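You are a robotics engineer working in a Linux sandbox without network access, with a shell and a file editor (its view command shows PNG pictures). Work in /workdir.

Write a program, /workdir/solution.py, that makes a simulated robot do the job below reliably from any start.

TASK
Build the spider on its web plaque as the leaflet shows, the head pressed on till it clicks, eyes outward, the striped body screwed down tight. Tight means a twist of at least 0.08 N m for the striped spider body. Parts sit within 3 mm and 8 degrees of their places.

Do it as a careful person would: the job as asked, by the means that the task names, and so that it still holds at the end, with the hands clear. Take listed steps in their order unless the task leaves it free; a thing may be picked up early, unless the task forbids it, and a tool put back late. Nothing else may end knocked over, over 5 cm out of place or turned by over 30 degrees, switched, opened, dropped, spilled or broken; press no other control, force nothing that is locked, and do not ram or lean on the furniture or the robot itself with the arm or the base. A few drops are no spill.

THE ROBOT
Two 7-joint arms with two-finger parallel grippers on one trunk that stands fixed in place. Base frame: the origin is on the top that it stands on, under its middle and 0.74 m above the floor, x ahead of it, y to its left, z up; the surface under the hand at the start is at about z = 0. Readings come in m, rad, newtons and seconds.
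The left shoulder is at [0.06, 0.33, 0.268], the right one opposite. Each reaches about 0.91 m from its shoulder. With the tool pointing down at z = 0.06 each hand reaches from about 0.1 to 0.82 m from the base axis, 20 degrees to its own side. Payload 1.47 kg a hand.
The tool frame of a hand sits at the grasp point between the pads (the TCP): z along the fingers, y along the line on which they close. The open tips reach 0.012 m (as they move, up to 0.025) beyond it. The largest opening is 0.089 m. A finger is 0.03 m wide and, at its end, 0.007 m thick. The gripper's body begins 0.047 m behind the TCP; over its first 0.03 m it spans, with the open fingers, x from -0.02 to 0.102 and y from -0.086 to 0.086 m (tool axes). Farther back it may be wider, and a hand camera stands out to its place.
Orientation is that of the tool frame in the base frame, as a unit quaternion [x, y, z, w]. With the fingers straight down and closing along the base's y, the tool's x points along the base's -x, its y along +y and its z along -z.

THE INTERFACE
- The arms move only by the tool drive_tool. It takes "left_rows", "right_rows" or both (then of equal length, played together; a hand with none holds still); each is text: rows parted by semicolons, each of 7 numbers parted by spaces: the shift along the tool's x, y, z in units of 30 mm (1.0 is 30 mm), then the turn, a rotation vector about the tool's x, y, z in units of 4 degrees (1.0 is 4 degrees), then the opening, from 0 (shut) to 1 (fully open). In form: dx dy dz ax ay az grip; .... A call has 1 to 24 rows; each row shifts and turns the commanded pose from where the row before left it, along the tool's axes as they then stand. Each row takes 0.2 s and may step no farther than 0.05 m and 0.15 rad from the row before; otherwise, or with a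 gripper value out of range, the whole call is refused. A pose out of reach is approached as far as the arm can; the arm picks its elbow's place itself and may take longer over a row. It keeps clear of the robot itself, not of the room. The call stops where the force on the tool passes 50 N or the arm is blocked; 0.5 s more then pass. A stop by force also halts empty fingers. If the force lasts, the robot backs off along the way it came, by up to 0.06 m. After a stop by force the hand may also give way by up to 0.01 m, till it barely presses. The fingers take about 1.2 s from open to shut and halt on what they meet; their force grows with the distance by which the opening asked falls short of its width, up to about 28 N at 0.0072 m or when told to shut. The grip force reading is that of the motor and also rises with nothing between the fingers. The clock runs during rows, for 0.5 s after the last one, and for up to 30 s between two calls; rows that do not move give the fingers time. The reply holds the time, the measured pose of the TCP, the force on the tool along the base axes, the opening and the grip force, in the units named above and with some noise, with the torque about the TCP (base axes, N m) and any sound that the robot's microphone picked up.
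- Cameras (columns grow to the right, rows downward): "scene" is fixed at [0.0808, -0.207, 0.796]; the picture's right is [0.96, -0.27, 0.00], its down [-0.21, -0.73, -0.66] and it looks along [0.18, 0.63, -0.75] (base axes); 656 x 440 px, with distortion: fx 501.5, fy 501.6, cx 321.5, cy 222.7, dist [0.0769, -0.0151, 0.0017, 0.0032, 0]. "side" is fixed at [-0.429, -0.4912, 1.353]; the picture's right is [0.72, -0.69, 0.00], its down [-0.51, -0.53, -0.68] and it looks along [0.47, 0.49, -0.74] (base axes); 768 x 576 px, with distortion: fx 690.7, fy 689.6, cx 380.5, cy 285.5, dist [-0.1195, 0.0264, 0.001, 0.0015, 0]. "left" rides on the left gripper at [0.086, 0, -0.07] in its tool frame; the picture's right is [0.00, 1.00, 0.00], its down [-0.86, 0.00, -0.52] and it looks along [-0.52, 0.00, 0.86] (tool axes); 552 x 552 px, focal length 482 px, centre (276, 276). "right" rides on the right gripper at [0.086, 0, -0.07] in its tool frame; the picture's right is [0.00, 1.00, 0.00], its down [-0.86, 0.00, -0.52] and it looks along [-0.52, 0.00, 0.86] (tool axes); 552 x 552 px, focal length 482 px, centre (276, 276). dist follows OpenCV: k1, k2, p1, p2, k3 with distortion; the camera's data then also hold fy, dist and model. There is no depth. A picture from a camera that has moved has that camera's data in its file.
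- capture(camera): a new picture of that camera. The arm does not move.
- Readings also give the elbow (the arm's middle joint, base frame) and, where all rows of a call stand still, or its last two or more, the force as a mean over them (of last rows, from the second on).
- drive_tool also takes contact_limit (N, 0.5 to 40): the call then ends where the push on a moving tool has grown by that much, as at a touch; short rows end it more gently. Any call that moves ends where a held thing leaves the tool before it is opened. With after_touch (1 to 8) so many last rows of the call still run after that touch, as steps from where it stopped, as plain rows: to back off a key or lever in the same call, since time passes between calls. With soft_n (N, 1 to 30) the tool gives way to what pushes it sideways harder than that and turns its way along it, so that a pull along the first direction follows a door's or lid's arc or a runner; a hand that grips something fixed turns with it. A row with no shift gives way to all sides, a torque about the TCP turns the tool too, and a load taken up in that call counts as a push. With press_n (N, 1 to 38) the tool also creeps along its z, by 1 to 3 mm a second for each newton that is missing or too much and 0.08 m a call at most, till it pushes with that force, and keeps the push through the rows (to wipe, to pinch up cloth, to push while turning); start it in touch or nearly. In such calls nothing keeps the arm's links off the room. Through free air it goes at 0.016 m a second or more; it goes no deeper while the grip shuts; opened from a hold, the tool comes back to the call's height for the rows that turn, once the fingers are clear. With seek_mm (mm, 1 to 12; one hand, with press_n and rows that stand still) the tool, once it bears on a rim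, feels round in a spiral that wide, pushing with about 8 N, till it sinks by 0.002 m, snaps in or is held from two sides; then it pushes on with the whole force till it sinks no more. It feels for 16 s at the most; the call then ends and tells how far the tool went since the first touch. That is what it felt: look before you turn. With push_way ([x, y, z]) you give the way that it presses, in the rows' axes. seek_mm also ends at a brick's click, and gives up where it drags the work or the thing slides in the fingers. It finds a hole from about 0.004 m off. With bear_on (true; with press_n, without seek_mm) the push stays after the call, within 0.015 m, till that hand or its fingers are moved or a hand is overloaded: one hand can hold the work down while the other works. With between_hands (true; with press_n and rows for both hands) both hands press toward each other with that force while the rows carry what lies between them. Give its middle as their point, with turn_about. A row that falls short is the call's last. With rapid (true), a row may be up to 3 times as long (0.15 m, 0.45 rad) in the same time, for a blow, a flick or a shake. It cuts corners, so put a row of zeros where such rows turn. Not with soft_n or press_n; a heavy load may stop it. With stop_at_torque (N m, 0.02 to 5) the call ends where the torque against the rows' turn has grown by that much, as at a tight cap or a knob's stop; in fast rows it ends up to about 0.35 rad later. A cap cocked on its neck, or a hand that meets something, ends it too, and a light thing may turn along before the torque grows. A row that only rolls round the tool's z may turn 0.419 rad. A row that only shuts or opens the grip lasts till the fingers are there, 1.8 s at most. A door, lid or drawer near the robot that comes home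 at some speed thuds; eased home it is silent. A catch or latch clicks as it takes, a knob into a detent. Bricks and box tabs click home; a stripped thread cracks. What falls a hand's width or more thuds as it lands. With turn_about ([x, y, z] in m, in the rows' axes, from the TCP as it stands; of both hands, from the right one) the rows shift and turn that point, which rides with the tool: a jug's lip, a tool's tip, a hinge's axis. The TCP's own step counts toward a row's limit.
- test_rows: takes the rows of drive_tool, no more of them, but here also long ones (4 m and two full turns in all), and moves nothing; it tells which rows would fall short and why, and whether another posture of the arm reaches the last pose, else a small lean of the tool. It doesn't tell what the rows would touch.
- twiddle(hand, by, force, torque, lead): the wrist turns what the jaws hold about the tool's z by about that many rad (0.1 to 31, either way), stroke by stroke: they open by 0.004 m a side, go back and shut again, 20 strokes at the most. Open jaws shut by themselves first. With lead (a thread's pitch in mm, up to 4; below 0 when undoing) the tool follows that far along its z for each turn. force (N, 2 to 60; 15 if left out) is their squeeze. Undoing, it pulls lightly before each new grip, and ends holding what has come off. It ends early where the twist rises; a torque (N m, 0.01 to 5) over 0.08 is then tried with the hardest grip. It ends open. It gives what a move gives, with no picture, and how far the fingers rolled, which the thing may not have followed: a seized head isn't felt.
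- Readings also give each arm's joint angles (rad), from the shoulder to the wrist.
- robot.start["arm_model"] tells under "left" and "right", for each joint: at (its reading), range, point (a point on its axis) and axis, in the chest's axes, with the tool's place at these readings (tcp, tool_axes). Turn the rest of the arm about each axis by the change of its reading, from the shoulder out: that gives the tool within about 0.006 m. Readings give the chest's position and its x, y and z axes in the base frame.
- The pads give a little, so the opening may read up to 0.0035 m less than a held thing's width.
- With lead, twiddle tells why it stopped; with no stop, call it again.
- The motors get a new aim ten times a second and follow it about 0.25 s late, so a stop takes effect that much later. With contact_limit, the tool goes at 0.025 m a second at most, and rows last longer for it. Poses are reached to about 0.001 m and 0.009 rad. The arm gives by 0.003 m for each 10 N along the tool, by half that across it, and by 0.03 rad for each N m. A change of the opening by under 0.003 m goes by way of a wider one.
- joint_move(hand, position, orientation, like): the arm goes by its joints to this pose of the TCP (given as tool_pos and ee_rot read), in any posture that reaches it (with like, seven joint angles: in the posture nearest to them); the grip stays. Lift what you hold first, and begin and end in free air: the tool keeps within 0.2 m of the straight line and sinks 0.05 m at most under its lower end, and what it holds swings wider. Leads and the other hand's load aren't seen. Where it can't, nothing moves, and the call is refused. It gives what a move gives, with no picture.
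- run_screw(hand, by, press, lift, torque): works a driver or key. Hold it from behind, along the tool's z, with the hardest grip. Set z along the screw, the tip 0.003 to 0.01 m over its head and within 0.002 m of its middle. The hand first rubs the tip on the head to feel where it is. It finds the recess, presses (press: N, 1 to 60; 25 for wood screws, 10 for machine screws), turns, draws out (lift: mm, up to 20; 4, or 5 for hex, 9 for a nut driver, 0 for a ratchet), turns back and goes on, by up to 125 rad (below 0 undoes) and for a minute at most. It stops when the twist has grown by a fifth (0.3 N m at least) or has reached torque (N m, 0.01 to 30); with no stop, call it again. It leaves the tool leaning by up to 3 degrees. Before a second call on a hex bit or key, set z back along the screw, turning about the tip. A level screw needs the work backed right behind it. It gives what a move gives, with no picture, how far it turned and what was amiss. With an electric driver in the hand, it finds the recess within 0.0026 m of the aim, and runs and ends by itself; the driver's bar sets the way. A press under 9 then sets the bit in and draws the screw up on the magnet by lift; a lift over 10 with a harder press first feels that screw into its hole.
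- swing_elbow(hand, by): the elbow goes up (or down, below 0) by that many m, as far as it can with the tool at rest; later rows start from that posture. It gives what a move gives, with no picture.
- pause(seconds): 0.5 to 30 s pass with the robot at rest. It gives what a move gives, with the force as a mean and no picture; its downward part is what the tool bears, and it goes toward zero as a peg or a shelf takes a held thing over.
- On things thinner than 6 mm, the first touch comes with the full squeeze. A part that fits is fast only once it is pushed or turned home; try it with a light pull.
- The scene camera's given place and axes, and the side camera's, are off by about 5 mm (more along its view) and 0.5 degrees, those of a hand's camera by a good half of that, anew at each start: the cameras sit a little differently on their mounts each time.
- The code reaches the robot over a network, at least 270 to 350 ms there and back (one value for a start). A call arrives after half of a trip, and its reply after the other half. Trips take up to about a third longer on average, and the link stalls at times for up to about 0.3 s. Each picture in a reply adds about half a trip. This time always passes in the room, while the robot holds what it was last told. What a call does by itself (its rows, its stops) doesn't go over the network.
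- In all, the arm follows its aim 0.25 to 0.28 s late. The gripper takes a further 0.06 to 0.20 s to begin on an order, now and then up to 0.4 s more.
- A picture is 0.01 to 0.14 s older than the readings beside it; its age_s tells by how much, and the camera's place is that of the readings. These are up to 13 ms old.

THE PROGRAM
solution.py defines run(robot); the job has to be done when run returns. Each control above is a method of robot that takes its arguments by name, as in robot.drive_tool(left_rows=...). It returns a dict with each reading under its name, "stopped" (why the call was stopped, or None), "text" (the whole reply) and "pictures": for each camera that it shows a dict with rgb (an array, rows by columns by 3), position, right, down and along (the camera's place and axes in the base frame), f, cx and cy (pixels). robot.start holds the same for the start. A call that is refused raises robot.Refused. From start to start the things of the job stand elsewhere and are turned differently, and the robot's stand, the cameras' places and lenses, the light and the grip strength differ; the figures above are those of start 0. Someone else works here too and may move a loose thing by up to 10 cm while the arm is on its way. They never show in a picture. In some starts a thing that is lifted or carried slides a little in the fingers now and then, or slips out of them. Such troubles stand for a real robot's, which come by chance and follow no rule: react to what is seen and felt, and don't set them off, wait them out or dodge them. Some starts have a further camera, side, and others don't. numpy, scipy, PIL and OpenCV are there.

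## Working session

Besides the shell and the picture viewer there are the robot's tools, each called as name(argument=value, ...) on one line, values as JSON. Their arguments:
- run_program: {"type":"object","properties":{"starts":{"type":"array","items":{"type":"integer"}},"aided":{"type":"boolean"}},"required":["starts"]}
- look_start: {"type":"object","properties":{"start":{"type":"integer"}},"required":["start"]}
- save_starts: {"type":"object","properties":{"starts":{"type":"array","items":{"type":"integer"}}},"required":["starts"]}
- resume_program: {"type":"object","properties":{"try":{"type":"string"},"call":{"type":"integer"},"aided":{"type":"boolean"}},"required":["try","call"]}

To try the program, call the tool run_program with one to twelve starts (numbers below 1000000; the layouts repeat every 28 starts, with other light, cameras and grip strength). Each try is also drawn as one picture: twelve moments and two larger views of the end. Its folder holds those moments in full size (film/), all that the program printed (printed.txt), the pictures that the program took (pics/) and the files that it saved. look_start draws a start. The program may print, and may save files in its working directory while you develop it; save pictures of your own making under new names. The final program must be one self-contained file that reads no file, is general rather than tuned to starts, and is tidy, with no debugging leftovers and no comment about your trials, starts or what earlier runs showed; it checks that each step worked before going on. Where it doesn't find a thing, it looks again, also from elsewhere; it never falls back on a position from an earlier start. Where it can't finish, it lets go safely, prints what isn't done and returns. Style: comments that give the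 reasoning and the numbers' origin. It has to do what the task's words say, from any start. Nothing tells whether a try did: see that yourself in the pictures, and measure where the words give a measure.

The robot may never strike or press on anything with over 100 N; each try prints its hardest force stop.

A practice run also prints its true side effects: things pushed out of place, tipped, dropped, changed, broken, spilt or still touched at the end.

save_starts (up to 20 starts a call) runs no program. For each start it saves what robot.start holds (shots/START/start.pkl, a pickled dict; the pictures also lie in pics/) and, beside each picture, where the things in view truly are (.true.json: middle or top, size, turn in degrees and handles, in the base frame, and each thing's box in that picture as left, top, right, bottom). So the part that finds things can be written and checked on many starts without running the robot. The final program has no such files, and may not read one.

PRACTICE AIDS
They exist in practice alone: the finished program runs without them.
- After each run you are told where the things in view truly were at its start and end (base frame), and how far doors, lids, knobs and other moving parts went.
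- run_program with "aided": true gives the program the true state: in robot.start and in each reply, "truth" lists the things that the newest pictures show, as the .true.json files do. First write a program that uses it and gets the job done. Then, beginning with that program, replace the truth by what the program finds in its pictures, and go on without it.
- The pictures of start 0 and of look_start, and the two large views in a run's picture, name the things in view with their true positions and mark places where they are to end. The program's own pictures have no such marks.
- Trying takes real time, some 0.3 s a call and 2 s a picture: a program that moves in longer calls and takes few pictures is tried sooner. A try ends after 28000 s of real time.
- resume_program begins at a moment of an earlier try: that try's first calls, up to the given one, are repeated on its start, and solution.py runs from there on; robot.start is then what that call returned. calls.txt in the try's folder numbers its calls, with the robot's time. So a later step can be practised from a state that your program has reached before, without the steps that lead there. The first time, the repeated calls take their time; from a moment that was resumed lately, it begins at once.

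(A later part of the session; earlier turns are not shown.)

run_program(starts=[112,114,116,119,121,125,127,130])

```text
start 112: the program ran to its end; ended at 1277 s after 519 calls; force stops 0; side effects: none; picture: runs/032_start112/film.png
truly, at the start (base frame, m): web plaque middle [0.353, 0.33, 0.02], turned -86.0 degrees; long spider leg middle [0.482, 0.324, 0.021], turned -105.0 degrees; long spider leg middle [0.386, 0.577, 0.021], turned 167.0 degrees; long spider leg middle [0.131, 0.432, 0.021], turned 14.0 degrees; long spider leg middle [0.295, 0.582, 0.021], turned -111.0 degrees; short spider leg middle [0.356, 0.052, 0.019], turned 77.0 degrees; short spider leg middle [0.216, 0.235, 0.019], turned 92.0 degrees; short spider leg middle [0.174, 0.352, 0.019], turned -37.0 degrees; short spider leg middle [0.363, 0.158, 0.023], turned 113.0 degrees; spider head middle [0.458, 0.562, 0.014], turned -79.0 degrees; striped spider body middle [0.459, 0.098, 0.021], turned 93.0 degrees; flat skeleton foot middle [0.41, -0.07, 0.006], turned -93.0 degrees; shin bone middle [0.33, -0.07, 0.006], turned -76.0 degrees; long leg holder middle [0.29, 0.484, 0.007], turned 90.0 degrees; short leg holder middle [0.32, 0.165, 0.007], turned -90.0 degrees; upper arm bone middle [0.41, -0.125, 0.006], turned -97.0 degrees
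truly, at the end (base frame, m): web plaque middle [0.353, 0.33, 0.02], turned -86.0 degrees; long spider leg middle [0.317, 0.292, 0.029], turned -134.0 degrees; long spider leg middle [0.398, 0.597, 0.006], turned 151.0 degrees; long spider leg middle [0.401, 0.306, 0.029], turned -26.0 degrees; long spider leg middle [0.311, 0.362, 0.029], turned 142.0 degrees; short spider leg middle [0.37, 0.373, 0.027], turned 70.0 degrees; short spider leg middle [0.347, 0.284, 0.027], turned -98.0 degrees; short spider leg middle [0.341, 0.375, 0.027], turned 106.0 degrees; short spider leg middle [0.374, 0.289, 0.027], turned -62.0 degrees; spider head middle [0.305, 0.326, 0.022], turned -87.0 degrees; striped spider body middle [0.459, 0.098, 0.021], turned 93.0 degrees; long leg holder middle [0.29, 0.484, 0.007], turned 90.0 degrees; spider leaflet middle [0.621, 0.343, 0.133], turned -90.0 degrees; coffin plaque middle [0.34, -0.26, 0.01], turned -90.0 degrees; skeleton leaflet middle [0.609, -0.31, 0.133], turned -90.0 degrees; flat skeleton hand middle [0.33, -0.125, 0.006], turned -96.0 degrees
Not done: a long leg cannot be taken from where it is.  Not in place: long leg, body.  The body is not tight.

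start 114: the program ran to its end; ended at 178 s after 69 calls; force stops 0; side effects: none; picture: runs/032_start114/film.png
truly, at the start (base frame, m): web plaque middle [0.323, 0.295, 0.02], turned -87.0 degrees; long spider leg middle [0.324, 0.504, 0.023], turned 99.0 degrees; long spider leg middle [0.283, 0.59, 0.021], turned -9.0 degrees; long spider leg middle [0.435, 0.542, 0.021], turned 132.0 degrees; short spider leg middle [0.254, 0.007, 0.019], turned -15.0 degrees; short spider leg middle [0.177, 0.263, 0.019], turned 153.0 degrees; short spider leg middle [0.433, 0.14, 0.019], turned -159.0 degrees; short spider leg middle [0.457, 0.388, 0.019], turned 60.0 degrees; spider head middle [0.157, 0.422, 0.014], turned -51.0 degrees; striped spider body middle [0.443, 0.032, 0.021], turned -83.0 degrees; flat skeleton foot middle [0.41, -0.07, 0.006], turned -93.0 degrees; long leg holder middle [0.312, 0.459, 0.007], turned 90.0 degrees; upper arm bone middle [0.41, -0.125, 0.006], turned -97.0 degrees; spider leaflet middle [0.604, 0.376, 0.133], turned -94.0 degrees; shin bone middle [0.33, -0.07, 0.006], turned -76.0 degrees; flat skeleton hand middle [0.33, -0.125, 0.006], turned -96.0 degrees
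truly, at the end (base frame, m): web plaque middle [0.323, 0.295, 0.02], turned -87.0 degrees; long spider leg middle [0.324, 0.504, 0.023], turned 99.0 degrees; long spider leg middle [0.283, 0.59, 0.021], turned -9.0 degrees; long spider leg middle [0.435, 0.542, 0.021], turned 132.0 degrees; short spider leg middle [0.254, 0.007, 0.019], turned -15.0 degrees; short spider leg middle [0.177, 0.263, 0.019], turned 153.0 degrees; short spider leg middle [0.433, 0.14, 0.019], turned -159.0 degrees; short spider leg middle [0.457, 0.388, 0.019], turned 60.0 degrees; spider head middle [0.511, 0.086, 0.014], turned 45.0 degrees; striped spider body middle [0.443, 0.032, 0.021], turned -83.0 degrees; flat skeleton foot middle [0.41, -0.07, 0.006], turned -93.0 degrees; upper arm bone middle [0.41, -0.125, 0.006], turned -97.0 degrees; short leg holder middle [0.29, 0.136, 0.007], turned -90.0 degrees; shin bone middle [0.33, -0.07, 0.006], turned -76.0 degrees; flat skeleton hand middle [0.33, -0.125, 0.006], turned -96.0 degrees; spider leaflet middle [0.604, 0.376, 0.133], turned -94.0 degrees
Not done: too much went wrong.  Not in place: head, short leg, short leg, short leg, short leg, long leg, long leg, long leg, long leg, body.  The body is not tight.

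start 116: the program ran to its end; ended at 978 s after 392 calls; force stops 0; side effects: none; picture: runs/032_start116/film.png
truly, at the start (base frame, m): web plaque middle [0.332, 0.215, 0.02], turned -91.0 degrees; long spider leg middle [0.184, 0.367, 0.021], turned -94.0 degrees; long spider leg middle [0.148, 0.205, 0.021], turned 146.0 degrees; long spider leg middle [0.462, 0.432, 0.021], turned 31.0 degrees; long spider leg middle [0.288, 0.419, 0.023], turned 159.0 degrees; short spider leg middle [0.184, -0.006, 0.021], turned -73.0 degrees; short spider leg middle [0.421, -0.053, 0.019], turned 105.0 degrees; short spider leg middle [0.163, 0.129, 0.019], turned -102.0 degrees; short spider leg middle [0.475, 0.223, 0.019], turned 0.0 degrees; striped spider body middle [0.461, 0.023, 0.021], turned 166.0 degrees; long leg holder middle [0.307, 0.378, 0.007], turned 90.0 degrees; short leg holder middle [0.259, -0.001, 0.007], turned -92.0 degrees; flat skeleton foot middle [0.41, -0.17, 0.006], turned -93.0 degrees; spider leaflet middle [0.62, 0.292, 0.133], turned -88.0 degrees; shin bone middle [0.33, -0.17, 0.006], turned -76.0 degrees; upper arm bone middle [0.41, -0.225, 0.006], turned -97.0 degrees
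truly, at the end (base frame, m): web plaque middle [0.286, 0.226, 0.02], turned -92.0 degrees; long spider leg middle [0.248, 0.263, 0.029], turned 136.0 degrees; long spider leg middle [0.331, 0.199, 0.029], turned -32.0 degrees; long spider leg middle [0.333, 0.251, 0.029], turned 28.0 degrees; long spider leg middle [0.246, 0.192, 0.029], turned -139.0 degrees; short spider leg middle [0.304, 0.183, 0.027], turned -67.0 degrees; short spider leg middle [0.307, 0.268, 0.027], turned 64.0 degrees; short spider leg middle [0.275, 0.181, 0.027], turned -104.0 degrees; short spider leg middle [0.278, 0.271, 0.027], turned 100.0 degrees; spider head middle [0.238, 0.227, 0.022], turned -91.0 degrees; striped spider body middle [0.286, 0.226, 0.051], turned 109.0 degrees; long leg holder middle [0.307, 0.378, 0.007], turned 90.0 degrees; short leg holder middle [0.259, -0.001, 0.007], turned -92.0 degrees; spider leaflet middle [0.62, 0.292, 0.133], turned -88.0 degrees; coffin plaque middle [0.34, -0.36, 0.01], turned -90.0 degrees; flat skeleton hand middle [0.33, -0.225, 0.006], turned -96.0 degrees
The spider is built and its body is tight.

start 119: the program ran to its end; ended at 1007 s after 301 calls; force stops 0; side effects: none; picture: runs/032_start119/film.png
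truly, at the start (base frame, m): web plaque middle [0.323, 0.299, 0.02], turned -77.0 degrees; long spider leg middle [0.527, 0.562, 0.021], turned 85.0 degrees; long spider leg middle [0.313, 0.502, 0.023], turned 71.0 degrees; long spider leg middle [0.095, 0.483, 0.021], turned 169.0 degrees; long spider leg middle [0.456, 0.306, 0.021], turned 91.0 degrees; short spider leg middle [0.139, 0.224, 0.019], turned 160.0 degrees; short spider leg middle [0.462, 0.453, 0.019], turned 136.0 degrees; short spider leg middle [0.12, 0.052, 0.019], turned 124.0 degrees; short spider leg middle [0.384, 0.024, 0.019], turned 81.0 degrees; spider head middle [0.407, 0.507, 0.014], turned 172.0 degrees; striped spider body middle [0.433, 0.125, 0.021], turned 81.0 degrees; long leg holder middle [0.294, 0.476, 0.007], turned 90.0 degrees; flat skeleton foot middle [0.41, -0.07, 0.006], turned -93.0 degrees; shin bone middle [0.33, -0.07, 0.006], turned -76.0 degrees; short leg holder middle [0.29, 0.136, 0.007], turned -90.0 degrees; upper arm bone middle [0.41, -0.125, 0.006], turned -97.0 degrees
truly, at the end (base frame, m): web plaque middle [0.323, 0.299, 0.02], turned -77.0 degrees; long spider leg middle [0.527, 0.562, 0.021], turned 85.0 degrees; long spider leg middle [0.313, 0.502, 0.023], turned 71.0 degrees; long spider leg middle [0.095, 0.483, 0.021], turned 169.0 degrees; long spider leg middle [0.456, 0.306, 0.021], turned 91.0 degrees; short spider leg middle [0.139, 0.224, 0.019], turned 160.0 degrees; short spider leg middle [0.462, 0.453, 0.019], turned 136.0 degrees; short spider leg middle [0.12, 0.052, 0.019], turned 124.0 degrees; short spider leg middle [0.384, 0.024, 0.019], turned 81.0 degrees; spider head middle [0.509, 0.123, 0.014], turned -179.0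 degrees; striped spider body middle [0.433, 0.125, 0.021], turned 81.0 degrees; short leg holder middle [0.29, 0.136, 0.007], turned -90.0 degrees; coffin plaque middle [0.34, -0.26, 0.01], turned -90.0 degrees; skeleton leaflet middle [0.609, -0.31, 0.133], turned -90.0 degrees; flat skeleton hand middle [0.33, -0.125, 0.006], turned -96.0 degrees; long leg holder middle [0.294, 0.476, 0.007], turned 90.0 degrees
Not done: no head is to be found.  Not in place: head, short leg, short leg, short leg, short leg, long leg, long leg, long leg, long leg, body.  The body is not tight.

start 121: the program ran to its end; ended at 951 s after 403 calls; force stops 0; side effects: none; picture: runs/032_start121/film.png
truly, at the start (base frame, m): web plaque middle [0.326, 0.288, 0.02], turned -89.0 degrees; long spider leg middle [0.47, 0.5, 0.021], turned -71.0 degrees; long spider leg middle [0.317, 0.473, 0.025], turned 65.0 degrees; long spider leg middle [0.159, 0.478, 0.021], turned 156.0 degrees; long spider leg middle [0.151, 0.247, 0.021], turned 48.0 degrees; short spider leg middle [0.318, 0.13, 0.023], turned 90.0 degrees; short spider leg middle [0.156, 0.175, 0.019], turned -132.0 degrees; short spider leg middle [0.476, 0.381, 0.019], turned 73.0 degrees; short spider leg middle [0.181, 0.357, 0.019], turned 60.0 degrees; spider head middle [0.23, 0.576, 0.014], turned -80.0 degrees; striped spider body middle [0.491, 0.028, 0.021], turned 0.0 degrees; flat skeleton foot middle [0.41, -0.07, 0.006], turned -93.0 degrees; short leg holder middle [0.29, 0.136, 0.007], turned -90.0 degrees; shin bone middle [0.33, -0.07, 0.006], turned -76.0 degrees; long leg holder middle [0.333, 0.465, 0.007], turned 65.0 degrees; spider leaflet middle [0.62, 0.302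, 0.133], turned -89.0 degrees
truly, at the end (base frame, m): web plaque middle [0.33, 0.286, 0.02], turned -89.0 degrees; long spider leg middle [0.29, 0.321, 0.029], turned 140.0 degrees; long spider leg middle [0.292, 0.249, 0.029], turned -136.0 degrees; long spider leg middle [0.376, 0.314, 0.029], turned 32.0 degrees; long spider leg middle [0.377, 0.261, 0.029], turned -28.0 degrees; short spider leg middle [0.351, 0.244, 0.027], turned -65.0 degrees; short spider leg middle [0.349, 0.329, 0.027], turned 67.0 degrees; short spider leg middle [0.32, 0.331, 0.027], turned 103.0 degrees; short spider leg middle [0.322, 0.24, 0.027], turned -100.0 degrees; spider head middle [0.282, 0.285, 0.022], turned -89.0 degrees; striped spider body middle [0.33, 0.286, 0.051], turned -178.0 degrees; short leg holder middle [0.29, 0.136, 0.007], turned -90.0 degrees; long leg holder middle [0.333, 0.465, 0.007], turned 65.0 degrees; spider leaflet middle [0.62, 0.302, 0.133], turned -89.0 degrees; coffin plaque middle [0.34, -0.26, 0.01], turned -90.0 degrees; shin bone middle [0.33, -0.07, 0.006], turned -76.0 degrees
The spider is built and its body is tight.

start 125: the program ran to its end; ended at 211 s after 76 calls; force stops 0; side effects: none; picture: runs/032_start125/film.png
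truly, at the start (base frame, m): web plaque middle [0.327, 0.397, 0.02], turned -96.0 degrees; long spider leg middle [0.292, 0.697, 0.021], turned 11.0 degrees; long spider leg middle [0.221, 0.56, 0.023], turned -115.0 degrees; long spider leg middle [0.463, 0.56, 0.021], turned -22.0 degrees; long spider leg middle [0.131, 0.525, 0.021], turned -42.0 degrees; short spider leg middle [0.185, 0.462, 0.019], turned -17.0 degrees; short spider leg middle [0.237, 0.187, 0.023], turned 151.0 degrees; short spider leg middle [0.172, 0.35, 0.019], turned -96.0 degrees; short spider leg middle [0.416, 0.177, 0.019], turned -98.0 degrees; spider head middle [0.471, 0.639, 0.014], turned 93.0 degrees; striped spider body middle [0.452, 0.25, 0.021], turned 175.0 degrees; flat skeleton foot middle [0.41, 0.03, 0.006], turned -93.0 degrees; upper arm bone middle [0.41, -0.025, 0.006], turned -97.0 degrees; shin bone middle [0.33, 0.03, 0.006], turned -76.0 degrees; flat skeleton hand middle [0.33, -0.025, 0.006], turned -96.0 degrees; forearm bone middle [0.245, 0.03, 0.006], turned -77.0 degrees
truly, at the end (base frame, m): web plaque middle [0.327, 0.397, 0.02], turned -96.0 degrees; long spider leg middle [0.292, 0.697, 0.021], turned 11.0 degrees; long spider leg middle [0.221, 0.56, 0.023], turned -115.0 degrees; long spider leg middle [0.463, 0.56, 0.021], turned -22.0 degrees; long spider leg middle [0.131, 0.525, 0.021], turned -42.0 degrees; short spider leg middle [0.185, 0.462, 0.019], turned -17.0 degrees; short spider leg middle [0.237, 0.187, 0.023], turned 151.0 degrees; short spider leg middle [0.172, 0.35, 0.019], turned -96.0 degrees; short spider leg middle [0.416, 0.177, 0.019], turned -98.0 degrees; spider head middle [0.488, 0.147, 0.014], turned -86.0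 degrees; striped spider body middle [0.452, 0.25, 0.021], turned 175.0 degrees; flat skeleton foot middle [0.41, 0.03, 0.006], turned -93.0 degrees; upper arm bone middle [0.41, -0.025, 0.006], turned -97.0 degrees; shin bone middle [0.33, 0.03, 0.006], turned -76.0 degrees; flat skeleton hand middle [0.33, -0.025, 0.006], turned -96.0 degrees; forearm bone middle [0.245, 0.03, 0.006], turned -77.0 degrees
Not done: too much went wrong.  Not in place: head, short leg, short leg, short leg, short leg, long leg, long leg, long leg, long leg, body.  The body is not tight.

start 127: the program ran to its end; ended at 640 s after 191 calls; force stops 0; side effects: none; picture: runs/032_start127/film.png
truly, at the start (base frame, m): web plaque middle [0.274, 0.263, 0.02], turned -94.0 degrees; long spider leg middle [0.08, 0.157, 0.021], turned -159.0 degrees; long spider leg middle [0.33, 0.491, 0.023], turned 98.0 degrees; long spider leg middle [0.07, 0.418, 0.021], turned -18.0 degrees; long spider leg middle [0.422, 0.492, 0.021], turned 88.0 degrees; short spider leg middle [0.247, -0.012, 0.019], turned 12.0 degrees; short spider leg middle [0.496, 0.037, 0.019], turned -26.0 degrees; short spider leg middle [0.331, -0.032, 0.019], turned -127.0 degrees; short spider leg middle [0.076, 0.221, 0.019], turned -38.0 degrees; spider head middle [0.414, 0.308, 0.014], turned -26.0 degrees; striped spider body middle [0.401, 0.111, 0.021], turned -131.0 degrees; spider leaflet middle [0.565, 0.319, 0.133], turned -91.0 degrees; long leg holder middle [0.255, 0.486, 0.007], turned 88.0 degrees; flat skeleton foot middle [0.36, -0.12, 0.006], turned -93.0 degrees; upper arm bone middle [0.36, -0.175, 0.006], turned -97.0 degrees; short leg holder middle [0.24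, 0.086, 0.007], turned -90.0 degrees
truly, at the end (base frame, m): web plaque middle [0.274, 0.263, 0.02], turned -94.0 degrees; long spider leg middle [0.08, 0.157, 0.021], turned -159.0 degrees; long spider leg middle [0.33, 0.491, 0.023], turned 98.0 degrees; long spider leg middle [0.422, 0.492, 0.021], turned 88.0 degrees; short spider leg middle [0.247, -0.012, 0.019], turned 12.0 degrees; short spider leg middle [0.496, 0.037, 0.019], turned -26.0 degrees; short spider leg middle [0.331, -0.032, 0.019], turned -127.0 degrees; short spider leg middle [0.076, 0.221, 0.019], turned -38.0 degrees; spider head middle [0.456, 0.398, 0.016], turned 83.0 degrees; striped spider body middle [0.401, 0.111, 0.021], turned -131.0 degrees; spider leaflet middle [0.565, 0.319, 0.133], turned -91.0 degrees; long leg holder middle [0.255, 0.486, 0.007], turned 88.0 degrees; coffin plaque middle [0.29, -0.31, 0.01], turned -90.0 degrees; skeleton leaflet middle [0.559, -0.36, 0.133], turned -90.0 degrees; flat skeleton hand middle [0.28, -0.175, 0.006], turned -96.0 degrees; upper arm bone middle [0.36, -0.175, 0.006], turned -97.0 degrees
Not done: no head is to be found.  Not in place: head, short leg, short leg, short leg, short leg, long leg, long leg, long leg, long leg, body.  The body is not tight.

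start 130: the program ran to its end; ended at 343 s after 124 calls; force stops 0; side effects: none; picture: runs/032_start130/film.png
truly, at the start (base frame, m): web plaque middle [0.33, 0.21, 0.02], turned -90.0 degrees; long spider leg middle [0.165, 0.084, 0.021], turned 4.0 degrees; long spider leg middle [0.445, 0.362, 0.021], turned -133.0 degrees; long spider leg middle [0.199, 0.275, 0.021], turned 59.0 degrees; long spider leg middle [0.303, 0.436, 0.023], turned 104.0 degrees; short spider leg middle [0.437, 0.038, 0.019], turned 27.0 degrees; short spider leg middle [0.188, 0.145, 0.019], turned -35.0 degrees; short spider leg middle [0.086, 0.201, 0.019], turned 108.0 degrees; short spider leg middle [0.448, 0.144, 0.019], turned 87.0 degrees; spider head middle [0.478, 0.428, 0.014], turned 137.0 degrees; striped spider body middle [0.361, -0.065, 0.021], turned -35.0 degrees; long leg holder middle [0.275, 0.379, 0.007], turned 86.0 degrees; spider leaflet middle [0.597, 0.165, 0.133], turned -89.0 degrees; short leg holder middle [0.29, 0.036, 0.007], turned -90.0 degrees; flat skeleton foot middle [0.41, -0.17, 0.006], turned -93.0 degrees; shin bone middle [0.33, -0.17, 0.006], turned -76.0 degrees
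truly, at the end (base frame, m): web plaque middle [0.33, 0.21, 0.02], turned -90.0 degrees; long spider leg middle [0.165, 0.084, 0.021], turned 4.0 degrees; long spider leg middle [0.456, 0.352, 0.006], turned -137.0 degrees; long spider leg middle [0.199, 0.275, 0.021], turned 59.0 degrees; long spider leg middle [0.303, 0.436, 0.023], turned 104.0 degrees; short spider leg middle [0.437, 0.038, 0.019], turned 27.0 degrees; short spider leg middle [0.188, 0.145, 0.019], turned -35.0 degrees; short spider leg middle [0.086, 0.201, 0.019], turned 108.0 degrees; short spider leg middle [0.448, 0.144, 0.019], turned 87.0 degrees; spider head middle [0.2, -0.09, 0.014], turned -78.0 degrees; striped spider body middle [0.361, -0.065, 0.021], turned -35.0 degrees; short leg holder middle [0.29, 0.036, 0.007], turned -90.0 degrees; forearm bone middle [0.245, -0.17, 0.006], turned -77.0 degrees; shin bone middle [0.33, -0.17, 0.006], turned -76.0 degrees; thigh bone middle [0.245, -0.225, 0.006], turned -103.0 degrees; flat skeleton hand middle [0.33, -0.225, 0.006], turned -96.0 degrees
Not done: too much went wrong.  Not in place: head, short leg, short leg, short leg, short leg, long leg, long leg, long leg, long leg, body.  The body is not tight.
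```

```bash
cd /workdir; for s in 114 125 130; do echo "=== $s"; awk '/DROP/{f=1} f' runs/032_start$s/log.txt | cut -c1-210 | awk '{k=$2 $3 $4 $5 $6; if(k==p) n++; else n=0; p=k; if(n<2) print}' | head -32; done
```

```text
=== 114
  173 DROP head [0.349 0.054 0.1  ]
  175 SLIPPED head [0.344 0.101 0.099]
  189 [10] notice [('short', 0.93, 255, 6, 30), ('head', 0.76, 434, 112, 15)]
  210 [11] notice [('short', 0.85, 431, 139, 30), ('body', 0.81, 443, 32, 20), ('long', 0.33, 428, 17, 35), ('head', 0.58, 432, 112, 15)]
  225 [12] notice [('short', 0.9, 431, 139, 30), ('body', 0.81, 443, 32, 20), ('head', 0.76, 432, 112, 16), ('head', 0.35, 453, 369, 13)]
  234 anyhow [ 436.3  118.9    5.8   32.3   48.7 -158. ] 40.351 0.617
  245 [13] fetch head [ 436.3  118.9    5.8   32.3   48.7 -158. ] cost [18.705 18.705] slant 5.321 grasp [  -4.    -8.2   26.7 -122.  -111.   -51.8] q [ 0.623  0.091 -0.047  2.412 -0.15   0.616 -0.764] change [
  249 shut 0.029 [ 0.1  0.6 -0.8  0.2 -0.  -0.1] [ 0.7 -0.2 -0.2]
  264 [14] hold head [-1.105  2.469  8.164  3.268 -0.606 -2.964] 0.497 0.029
  264 SETBACK there is no room to put it down
  267 SETBACK there is no room to put it down
  281   reply 174.7 stopped in row 14 (left hand): the force on the tool changed by as much as was asked; the commanded pose now lies on the row's line, as far along as the tool got stopped in row 14 (left hand
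=== 125
   99 DROP head [0.373 0.476 0.143]
  100   reply 55.5 None heard: thud [0.349 0.435 0.142] [0.  0.7 0.7] 0.04 [-0.35 -0.52  0.02  2.81 -0.02  0.76 -0.28]
  100 SLIPPED head [0.349 0.435 0.142]
  115 [6] notice [('long', 0.93, 220, 562, 37), ('head', 0.33, 220, 555, 13), ('short', 0.93, 186, 463, 30), ('head', 0.41, 229, 582, 13), ('head', 0.49, 375, 502, 13)]
  136 [7] notice [('long', 0.93, 220, 562, 37), ('long', 0.92, 463, 559, 35), ('long', 0.93, 292, 698, 35), ('head', 0.33, 220, 555, 13), ('head', 0.49, 375, 502, 13)]
  147 [8] notice [('body', 0.72, 452, 250, 20), ('short', 0.75, 415, 176, 30)]
  166 [9] notice [('long', 0.97, 221, 559, 37), ('long', 0.89, 132, 525, 35), ('short', 0.86, 170, 350, 30), ('short', 0.95, 186, 461, 30), ('long', 0.35, 46, 396, 35), ('head', 0.49, 375, 502, 13), ('head', 0.
  178 [10] notice [('body', 0.84, 450, 250, 20), ('short', 0.75, 415, 176, 30), ('head', 0.49, 375, 502, 13), ('head', 0.47, 252, 447, 13), ('long', 0.35, 435, 207, 36)]
  192 [11] notice [('short', 0.83, 235, 186, 30), ('short', 0.9, 416, 174, 30), ('head', 0.33, 40, 258, 13)]
  209 [12] notice [('long', 0.97, 221, 559, 37), ('long', 0.89, 132, 525, 35), ('long', 0.93, 292, 698, 35), ('head', 0.49, 375, 502, 13), ('head', 0.39, 318, 411, 13), ('head', 0.31, 122, 523, 13)]
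  223 [13] notice [('long', 0.93, 292, 698, 35)]
  240 [14] notice [('long', 0.88, 220, 560, 37), ('short', 0.89, 186, 463, 30)]
  249 [15] notice [('body', 0.84, 450, 250, 20), ('short', 0.96, 416, 177, 30)]
  260 [16] notice [('long', 0.89, 132, 524, 35), ('short', 0.89, 186, 463, 30), ('long', 0.35, 46, 396, 35), ('head', 0.31, -8, 343, 13)]
  270 [17] notice [('short', 0.93, 172, 348, 30), ('short', 0.89, 186, 463, 30), ('long', 0.35, 46, 396, 35), ('head', 0.33, 40, 258, 13)]
  286 [18] notice [('short', 0.82, 235, 191, 30), ('short', 0.96, 416, 177, 30), ('long', 0.36, 436, 216, 36), ('long', 0.36, 480, 254, 7)]
  306 [19] notice [('long', 0.92, 463, 559, 35), ('head', 0.8, 374, 502, 14), ('head', 0.44, 331, 456, 14)]
  323 [20] notice [('long', 0.88, 220, 560, 37), ('long', 0.93, 292, 698, 35), ('short', 0.89, 186, 463, 30), ('head', 0.76, 376, 501, 15)]
  327 anyhow [ 385.1  501.6   20.    47.1 -115.6  -29.3] 122.333 0.69
  339 [21] fetch head [ 385.1  501.6   20.    47.1 -115.6  -29.3] cost [19.146 19.146] slant 11.008 grasp [  9.6  13.1   3.8  31.3 -54.2  54.2] q [-0.463 -0.028 -0.147  2.531  0.244  0.747  2.175] change [ 1.2 
  345 shut 0.027 [ 0.5 -0.2 -0.2 -0.  -0.  -0.1] [0.9 0.1 0.2]
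  365 [22] hold head [ 1.654 -0.518 -0.143 -0.172 -0.559  0.296] 0.892 0.027
  365 SETBACK there is no room to put it down
  367 SETBACK there is no room to put it down
  384   reply 207.6 stopped in row 15 (left hand): the force on the tool changed by as much as was asked; the commanded pose now lies on the row's line, as far along as the tool got stopped in row 15 (left hand
=== 130
  102 DROP head [0.463 0.404 0.102]
  103 SLIPPED head [0.435 0.365 0.101]
  118 [6] notice [('long', 0.93, 445, 362, 35), ('long', 0.45, 466, 343, 10), ('head', 0.74, 387, 488, 15), ('head', 0.57, 326, 203, 14)]
  125 [7] track [-0.  -0.   0.  -0.  -0.1 -0. ] 0.979
  135 [8] notice [('short', 0.97, 82, 201, 30), ('head', 0.57, 326, 203, 14)]
  142 [9] track [ 0.1  0.1 -0.2 -0.   0.  -0. ] 0.982
  154 [10] notice [('long', 0.93, 445, 362, 35), ('head', 0.35, 308, 435, 13), ('head', 0.31, 194, 267, 13), ('long', 0.88, 465, 342, 7), ('head', 0.57, 326, 203, 14)]
  163 [11] track [-0.  -0.1 -0.2  0.   0.   0. ] 0.98
  168 [12] notice [('long', 0.88, 465, 342, 7), ('head', 0.57, 326, 203, 14), ('head', 0.36, 438, 343, 14)]
  178 [13] track [-0.1  0.3  0.4  0.  -0.1 -0. ] 0.979
  190 [14] notice [('long', 0.81, 164, 83, 35), ('head', 0.31, 384, 181, 13)]
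  207 [15] notice [('short', 0.99, 448, 146, 30), ('short', 0.97, 82, 201, 30), ('short', 0.9, 440, 39, 30), ('long', 0.88, 465, 342, 7), ('head', 0.36, 438, 343, 14), ('head', 0.42, 75, -1, 13), ('head', 0.31,
  222 [16] notice [('head', 0.35, 308, 435, 13), ('head', 0.45, 388, 487, 13)]
  238 [17] notice [('head', 0.35, 308, 435, 13), ('head', 0.45, 388, 487, 13)]
  243 anyhow [388.1 487.7   3.5  -1.2  -1.5 110.1] 1.61 0.47
  259 [18] notice [('long', 0.96, 300, 438, 37), ('head', 0.45, 386, 486, 15)]
  266 anyhow [ 389.2  485.5   25.4 -165.4   10.9   16. ] 162.619 0.511
  276 [19] fetch head [ 389.2  485.5   25.4 -165.4   10.9   16. ] cost [35.32 35.32] slant 32.013 grasp [  0.1  -1.1  -6.2   3.9 -14.7  29.8] q [-0.117  0.194 -0.019  2.307 -0.51   1.052 -0.429] change [ 1.7 -0
  280 shut 0.029 [-0.5  0.4  0.9  0.1  0.3  0.1] [ 0.1  1.  -0.4]
  301 [20] hold head [  0.398  -0.694  -0.524 -77.918  -6.66  -83.306] 0.478 0.029
  309 set down head [193.9 -65.4  21.7 -32.8 107.6  58.3] [ 0.5 -0.4  3.6 -0.1 -0.1 -0.1] [0.3 0.4 1.4]
  328 [21] notice [('body', 0.88, 361, -64, 20), ('head', 0.66, 205, -62, 15)]
  344 [22] notice [('short', 0.97, 189, 146, 30), ('long', 0.81, 164, 83, 35), ('head', 0.42, 75, -1, 13), ('head', 0.75, 206, -64, 15)]
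  347 anyhow [201.7 -73.4   9.8 -13.5  87.7  97.1] 75.926 0.65
  358 [23] fetch head [201.7 -73.4   9.8 -13.5  87.7  97.1] cost [17.386 17.386] slant 0.756 grasp [ -7.2  12.2  23.5 111.3 -46.6  83.1] q [ 0.595  0.072  0.613  2.454 -0.086  0.623  2.539] change [-0.8  1.7  0
  362 shut 0.028 [ 0.2 -1.1 -0.8  0.2 -0.1  0.1] [-0.1  1.1 -0.5]
  387 [24] hold head [ 1.192  0.588 -0.977 11.534 11.534  1.436] 0.676 0.028
  395   reply 221.7 stopped in row 8 (left hand): the force on the tool changed by as much as was asked; the commanded pose now lies on the row's line, as far along as the tool got stopped in row 8 (left hand):
  395 set down head [ 268.8  -68.9    6.8   51.   -19.4 -116. ] [-0.4  0.3  0.2 -0.1 -0.1 -0.2] [-0.1  0.   0.9]
  413 [25] notice [('body', 0.88, 361, -64, 20), ('short', 0.97, 189, 146, 30), ('head', 0.6, 260, -70, 15), ('head', 0.81, 230, -66, 15)]
  426 [26] notice [('head', 0.79, 230, -66, 15)]
  440 [27] notice [('body', 0.74, 362, -64, 20), ('head', 0.38, 70, -13, 13), ('head', 0.77, 230, -66, 15), ('long', 0.49, -78, -141, 7)]
```

```bash
cd /workdir && sed -n 1,313p src/40_find.py | sed -n 110,313p
```

```text
def colour_spots(view, colour, size, least, most):
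    """Pixels in the middle of patches of this colour that are between `least` and `most` times this size across.

    Wood in shadow is more orange than wood in the light, so several thresholds are tried.
    """
    excess, found = cv2.GaussianBlur(beyond_wood(view, colour), (0, 0), 0.7), []
    for threshold in {"orange": (0.27, 0.4, 0.55), "green": (0.2, 0.35)}[colour]:
        mask = ndimage.binary_opening(excess > threshold, np.ones((2, 2))).astype(np.uint8)
        for border in cv2.findContours(mask, cv2.RETR_EXTERNAL, cv2.CHAIN_APPROX_SIMPLE)[0]:
            middle, radius = cv2.minEnclosingCircle(border)
            across = size * scale_at(view, view.on_level(middle, 0.025))
            area = cv2.contourArea(cv2.convexHull(border))
            if least < 2 * radius / across < most and area > 0.35 * (least * across) ** 2:
                found.append((area / (np.pi * radius ** 2), np.array(middle), across))
    spots = []
    for _, middle, across in sorted(found, key=lambda f: -f[0]):      # the roundest first
        if all(np.linalg.norm(middle - other) > 0.5 * across for other in spots):
            spots.append(middle)
    return spots


def ball_spots(view, kind):
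    """Pixels where a ball of this kind's size is darker than what lies just outside its rim, nearly all round."""
    pixels = np.moveaxis(np.mgrid[0:view.size:2, 0:view.size:2], 0, -1)[..., ::-1]
    centres, radius = view.on_level(pixels, SHAPES[kind].pivot[2]), WIDTH[kind] / 2
    sight = unit(centres - view.eye)
    right = unit(np.cross(view.camera[:3, 1], sight))
    down = np.cross(sight, right)
    red = cv2.GaussianBlur(np.log(view.rgb[..., 0] + 6), (0, 0), 0.8)

    def ring(share):
        places = [view.project(centres + x * right + y * down) for x, y in circle(0, 0, share * radius, 14)]
        return np.array([cv2.remap(red, p.astype(np.float32), None, cv2.INTER_LINEAR, borderMode=cv2.BORDER_REPLICATE)
                         for p in places])

    inner, outer, middle = ring(0.83), ring(1.19), ring(0.43)
    rim = np.sort(np.clip(outer - inner, -0.1, 0.5), 0)[3:].mean(0)        # the eyes may spoil three of the fourteen
    filled = np.clip(np.median(outer, 0) - np.sort(middle, 0)[7], 0, 0.5)
    score = cv2.GaussianBlur(np.minimum(rim, filled), (0, 0), 1.0) * view.shows(pixels)
    score *= np.linalg.norm(centres - view.eye, axis=2) < 0.7
    peaks = np.argwhere((score == ndimage.maximum_filter(score, 15)) & (score > 0.2))
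    return [pixels[j, i] for j, i in sorted(peaks, key=lambda p: -score[tuple(p)])[:3]]


def spots_of(kind, view, tumbled=False):
    """Pixels at which the pivot of a part of this kind may be."""
    if kind in SOCKETS:
        return colour_spots(view, SHAPES[kind].solids[-1].colour, 2 * KNEE_RADIUS, 0.7, 2.0)
    stripes = colour_spots(view, "orange", WIDTH[kind], 0.6, 1.4) if kind == "body" else []
    return (ball_spots(view, kind) if tumbled or kind == "head" else []) + stripes       # its underside is all dark


def telltales(kind, view, near):
    """Maps of the picture that are high on this kind's marks, each with its marks' places and weights."""
    shape, scale = SHAPES[kind], scale_at(view, near)
    r, g, b = np.moveaxis(np.log(view.rgb + 6), -1, 0)
    if kind == "head":                    # the eyes are small, and bluer than both the head and the wood
        width = int(11 * MM * scale) | 1
        white = np.minimum(cv2.morphologyEx(b, cv2.MORPH_TOPHAT, np.ones((width, width))), 0.8)
        white = cv2.morphologyEx(white, cv2.MORPH_OPEN, np.ones((width // 4 | 1,) * 2))    # without the rim's sheen
        red = cv2.dilate(np.clip(2 * (r - g - 0.45), 0, 0.8), np.ones((width // 5 | 1,) * 2))
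        eyes = np.vstack([eye.corners[32:48:2] for eye in shape.solids[1:3]])
        pupils = np.array([pupil.corners.mean(0) for pupil in shape.solids[3:]])
        return [(np.maximum(white, red) - 0.25, eyes, np.ones(len(eyes))), (red - 0.2, pupils, np.full(2, 4))]
    if kind == "body":                    # the stripes, less the dark bands between them
        signs = np.repeat([1 if k % 2 else -1 for k in range(len(BODY_BANDS))], 20)
        return [(np.clip(beyond_wood(view, "orange"), -0.3, 0.5), lathe(BODY_BANDS, 20), signs)]
    width = int(16 * MM * scale) | 1      # a bar is narrow, and darker and greyer than its ground
    dents = cv2.morphologyEx(np.maximum(r, b) + 0.7 * np.abs(r - b), cv2.MORPH_BLACKHAT, np.ones((width, width)))
    places = shape.spheres[np.linalg.norm(shape.spheres[:, :3] - shape.pivot, axis=1) > 10 * MM, :3]
    return [(cv2.GaussianBlur(np.minimum(dents, 0.7), (0, 0), width / 10), places, np.ones(len(places)))]


def likely_poses(kind, views, centres, turns, count):
    """The best few poses, unlike each other, with the pivot at one of these centres and one of these rotations."""
    pivot, score = SHAPES[kind].pivot, 0
    horizon = {"body": 0.15, "head": -0.3}.get(kind, -1)      # the eyes stand out, so they show a little past the rim
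    for view in views:
        for look, places, weights in telltales(kind, view, centres[0]):
            arms = (places - pivot) @ turns.transpose(0, 2, 1)
            pixels = view.project(centres[:, None, None] + arms)
            values = ndimage.map_coordinates(look, [pixels[..., 1], pixels[..., 0]], order=1, mode="nearest")
            usable = view.shows(pixels) & (unit(arms) @ unit(view.eye - centres[0]) >= horizon)
            score = score + np.where(usable, values, 0.3 * values[usable].mean() if usable.any() else 0) @ weights
    chosen = []
    for i in np.argsort(-score.max(0)):
        if len(chosen) < count and all(np.trace(turns[i].T @ T[:3, :3]) < 1 + 2 * np.cos(25 * DEG) for T in chosen):
            T = np.eye(4)
            T[:3, :3], T[:3, 3] = turns[i], centres[score[:, i].argmax()] - turns[i] @ pivot
            chosen.append(T)
    return chosen


def around(centre, reach, step):
    """A level grid of places round a centre."""
    ticks = np.arange(-reach, reach + step / 2, step)
    return centre + np.array([(x, y, 0) for x in ticks for y in ticks])


# How far a standing part may be from a first guess.  A leg may have one end or both on a holder's 4 mm plate.
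STANDING = {"short": [.005, .005, .003, .01, .06, .15], "long": [.005, .005, .003, .01, .06, .15],
            "head": [.005, .005, .002, .01, .01, .2], "body": [.005, .005, .002, .01, .01, .001]}
# Rotations to try for a part that has tumbled: the fewer its features, the fewer are needed.
ANY_TURN = {kind: Rotation.random(count, 0).as_matrix()
            for kind, count in (("short", 30000), ("long", 30000), ("head", 8000), ("body", 800))}


def best_fit(kind, views, guesses, spread, blockers):
    """The best of the fits that start from these guesses, and the share of its outline that fits."""
    scale = scale_at(views[-1], apply(guesses[0], SHAPES[kind].pivot))
    first = float(np.clip((2 if kind == "body" else 3.5) * MM * scale, 4, 12))
    return max((fit(SHAPES[kind], views, T, spread, (first, first * 0.6, 3, 2), blockers=blockers) for T in guesses),
               key=lambda found: found[1])


def rests_flat(kind, T):
    """Whether a part stands, or a leg lies on its side.  One end on a holder's plate makes a leg slope by 5 degrees."""
    return lean(T) < 6.5 * DEG or kind in SOCKETS and abs(T[2, 1]) > np.cos(12 * DEG)


def likeliest(kind, fits):
    """The best of these poses and shares of a loose part; a pose in which it would need a prop has to fit better."""
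    return max(fits, key=lambda found: found[1] + 0.15 * rests_flat(kind, found[0]))


def grounded(kind, view, T):
    """T moved along the line of sight onto the table, if it is about there: one picture tells distances poorly."""
    low, ray = apply(T, SHAPES[kind].corners)[:, 2].min(), apply(T, SHAPES[kind].pivot) - view.eye
    return shift(*(-low * ray / ray[2])) @ T if low < 2 * MM else T


def turned_round(kind, T):
    """From above, a leg looks much the same either way round."""
    return moved(T, SHAPES[kind].pivot, [0, 0, 0, 0, 0, np.pi])


def upside_down(kind, centre):
    return shift(*centre) @ spin(x=np.pi) @ shift(*-SHAPES[kind].pivot)


def fit_resting(kind, view, spot, blockers=(), tumbled=False):
    """The pose of a part that rests on the table with its pivot near this pixel, and the share that fits."""
    pivot, turns = SHAPES[kind].pivot, about(2, np.arange(0, 360, 4) * DEG)
    centre = view.on_level(spot, pivot[2])
    if kind == "body":
        guesses = likely_poses(kind, [view], around(centre, 14 * MM, MM), turns[:1], 1)
    elif kind == "head":
        guesses = likely_poses(kind, [view], around(centre, 7.5 * MM, 1.5 * MM), turns, 2)
        guesses += likely_poses(kind, [view], centre[None], turns, 1)
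    else:
        guesses = likely_poses(kind, [view], around(centre, 2 * MM, 2 * MM), turns, 1)
        guesses.append(turned_round(kind, guesses[0]))
    fits = [best_fit(kind, [view], [T], STANDING[kind], blockers) for T in guesses]
    if likeliest(kind, fits)[1] < 0.7 and kind in SOCKETS:
        for side in (-1, 1):
            guesses = likely_poses(kind, [view], around(view.on_level(spot, KNEE_WIDTH / 2), 2 * MM, 2 * MM),
                                   turns @ spin(x=side * np.pi / 2)[:3, :3], 1)
            fits.append(best_fit(kind, [view], guesses, [.005, .002, .005, .06, .15, .06], blockers))
    if likeliest(kind, fits)[1] < 0.8 and kind not in SOCKETS and tumbled:
        centre = view.on_level(spot, {"body": 23, "head": 14}[kind] * MM)      # a ball's middle is higher on its side
        guesses = likely_poses(kind, [view], around(centre, 3 * MM, 3 * MM), ANY_TURN[kind], 3)
        guesses.append(upside_down(kind, centre))
        fits.append(best_fit(kind, [view], guesses, [.003] * 3 + [.3] * 3, blockers))
    T, share = likeliest(kind, fits)
    return grounded(kind, view, T), share


def fit_anyhow(kind, views, spots, blockers=()):
    """Poses of a part that lies in any way, from its pivot's pixels in several views, and the shares that fit."""
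    across = [np.eye(3) - np.outer(ray, ray) for ray in (unit(v.rays(spot)) for v, spot in zip(views, spots))]
    centre = np.linalg.lstsq(np.vstack(across), np.concatenate([A @ v.eye for A, v in zip(across, views)]), rcond=None)[0]
    steps = {"body": (-4, 0, 4), "head": (-2.5, 0, 2.5)}.get(kind, (0,))
    centres = centre + np.array(list(product(steps, repeat=3))) * MM
    guesses = likely_poses(kind, views, centres, ANY_TURN[kind], 5) + [upside_down(kind, centre)] * (kind == "body")
    return [best_fit(kind, views, [T], [.005] * 3 + [.3] * 3, blockers) for T in guesses]


def fit_held(kind, view, held):
    """The pose of the part in the fingers, which were last known to hold it so, and how well the picture agrees."""
    shape, centre = SHAPES[kind], shift(*apply(held, SHAPES[kind].pivot))

    def slid(x=0.0, z=0.0, roll=0.0, pitch=0.0):
        return view.tool @ centre @ shift(x, 0, z) @ spin(roll, pitch) @ inverse(centre) @ held

    def attempt(guess, spread, reaches):
        T = fit(shape, [view], guess, spread, reaches)[0]
        return T, agreement(shape, view, T)

    # A ball turns in the fingers as they shut.  From behind, though, the head shows next to nothing of how it leans.
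    leeway = 0.1 if kind == "body" or kind == "head" and held[0, 0] > 0 else 0.03
    best = attempt(slid(), [.002, .001, .002, .02, leeway, .1 if kind == "head" else .02], (9, 6, 4, 2.5, 2))
    if best[1] > 0.75:
        return best
    # It has slid.  With the pads flat on its sides, a leg can only move and turn between them.
    flat = kind in SOCKETS and abs(held[1, 1]) > 0.9 and min(abs(view.gap - w) for w in (KNEE_WIDTH, BAR_WIDTH)) < 1.3 * MM
    spread = [.004, .001, .004, .02, .2, .02] if flat else [.004] * 3 + [.15] * 3
    rolls = (0,) if flat or kind not in SOCKETS else (0, -0.35, 0.35)
    others = [attempt(slid(*way), spread, (12, 7, 3, 2)) for way in product((-.004, .004), (0, .005), rolls, (-0.3, 0, 0.3))]
    others += [attempt(slid(pitch=pitch), spread, (24, 12, 6, 3, 2)) for pitch in (-0.15, 0, 0.15)]
    if kind == "head":
        guesses = likely_poses(kind, [view], (view.tool @ centre)[None, :3, 3], ANY_TURN[kind], 3)
        others += [attempt(T, spread, (6, 3, 2)) for T in guesses]
    return max([best] + [(T, share - 0.1) for T, share in others], key=lambda found: found[1])
```

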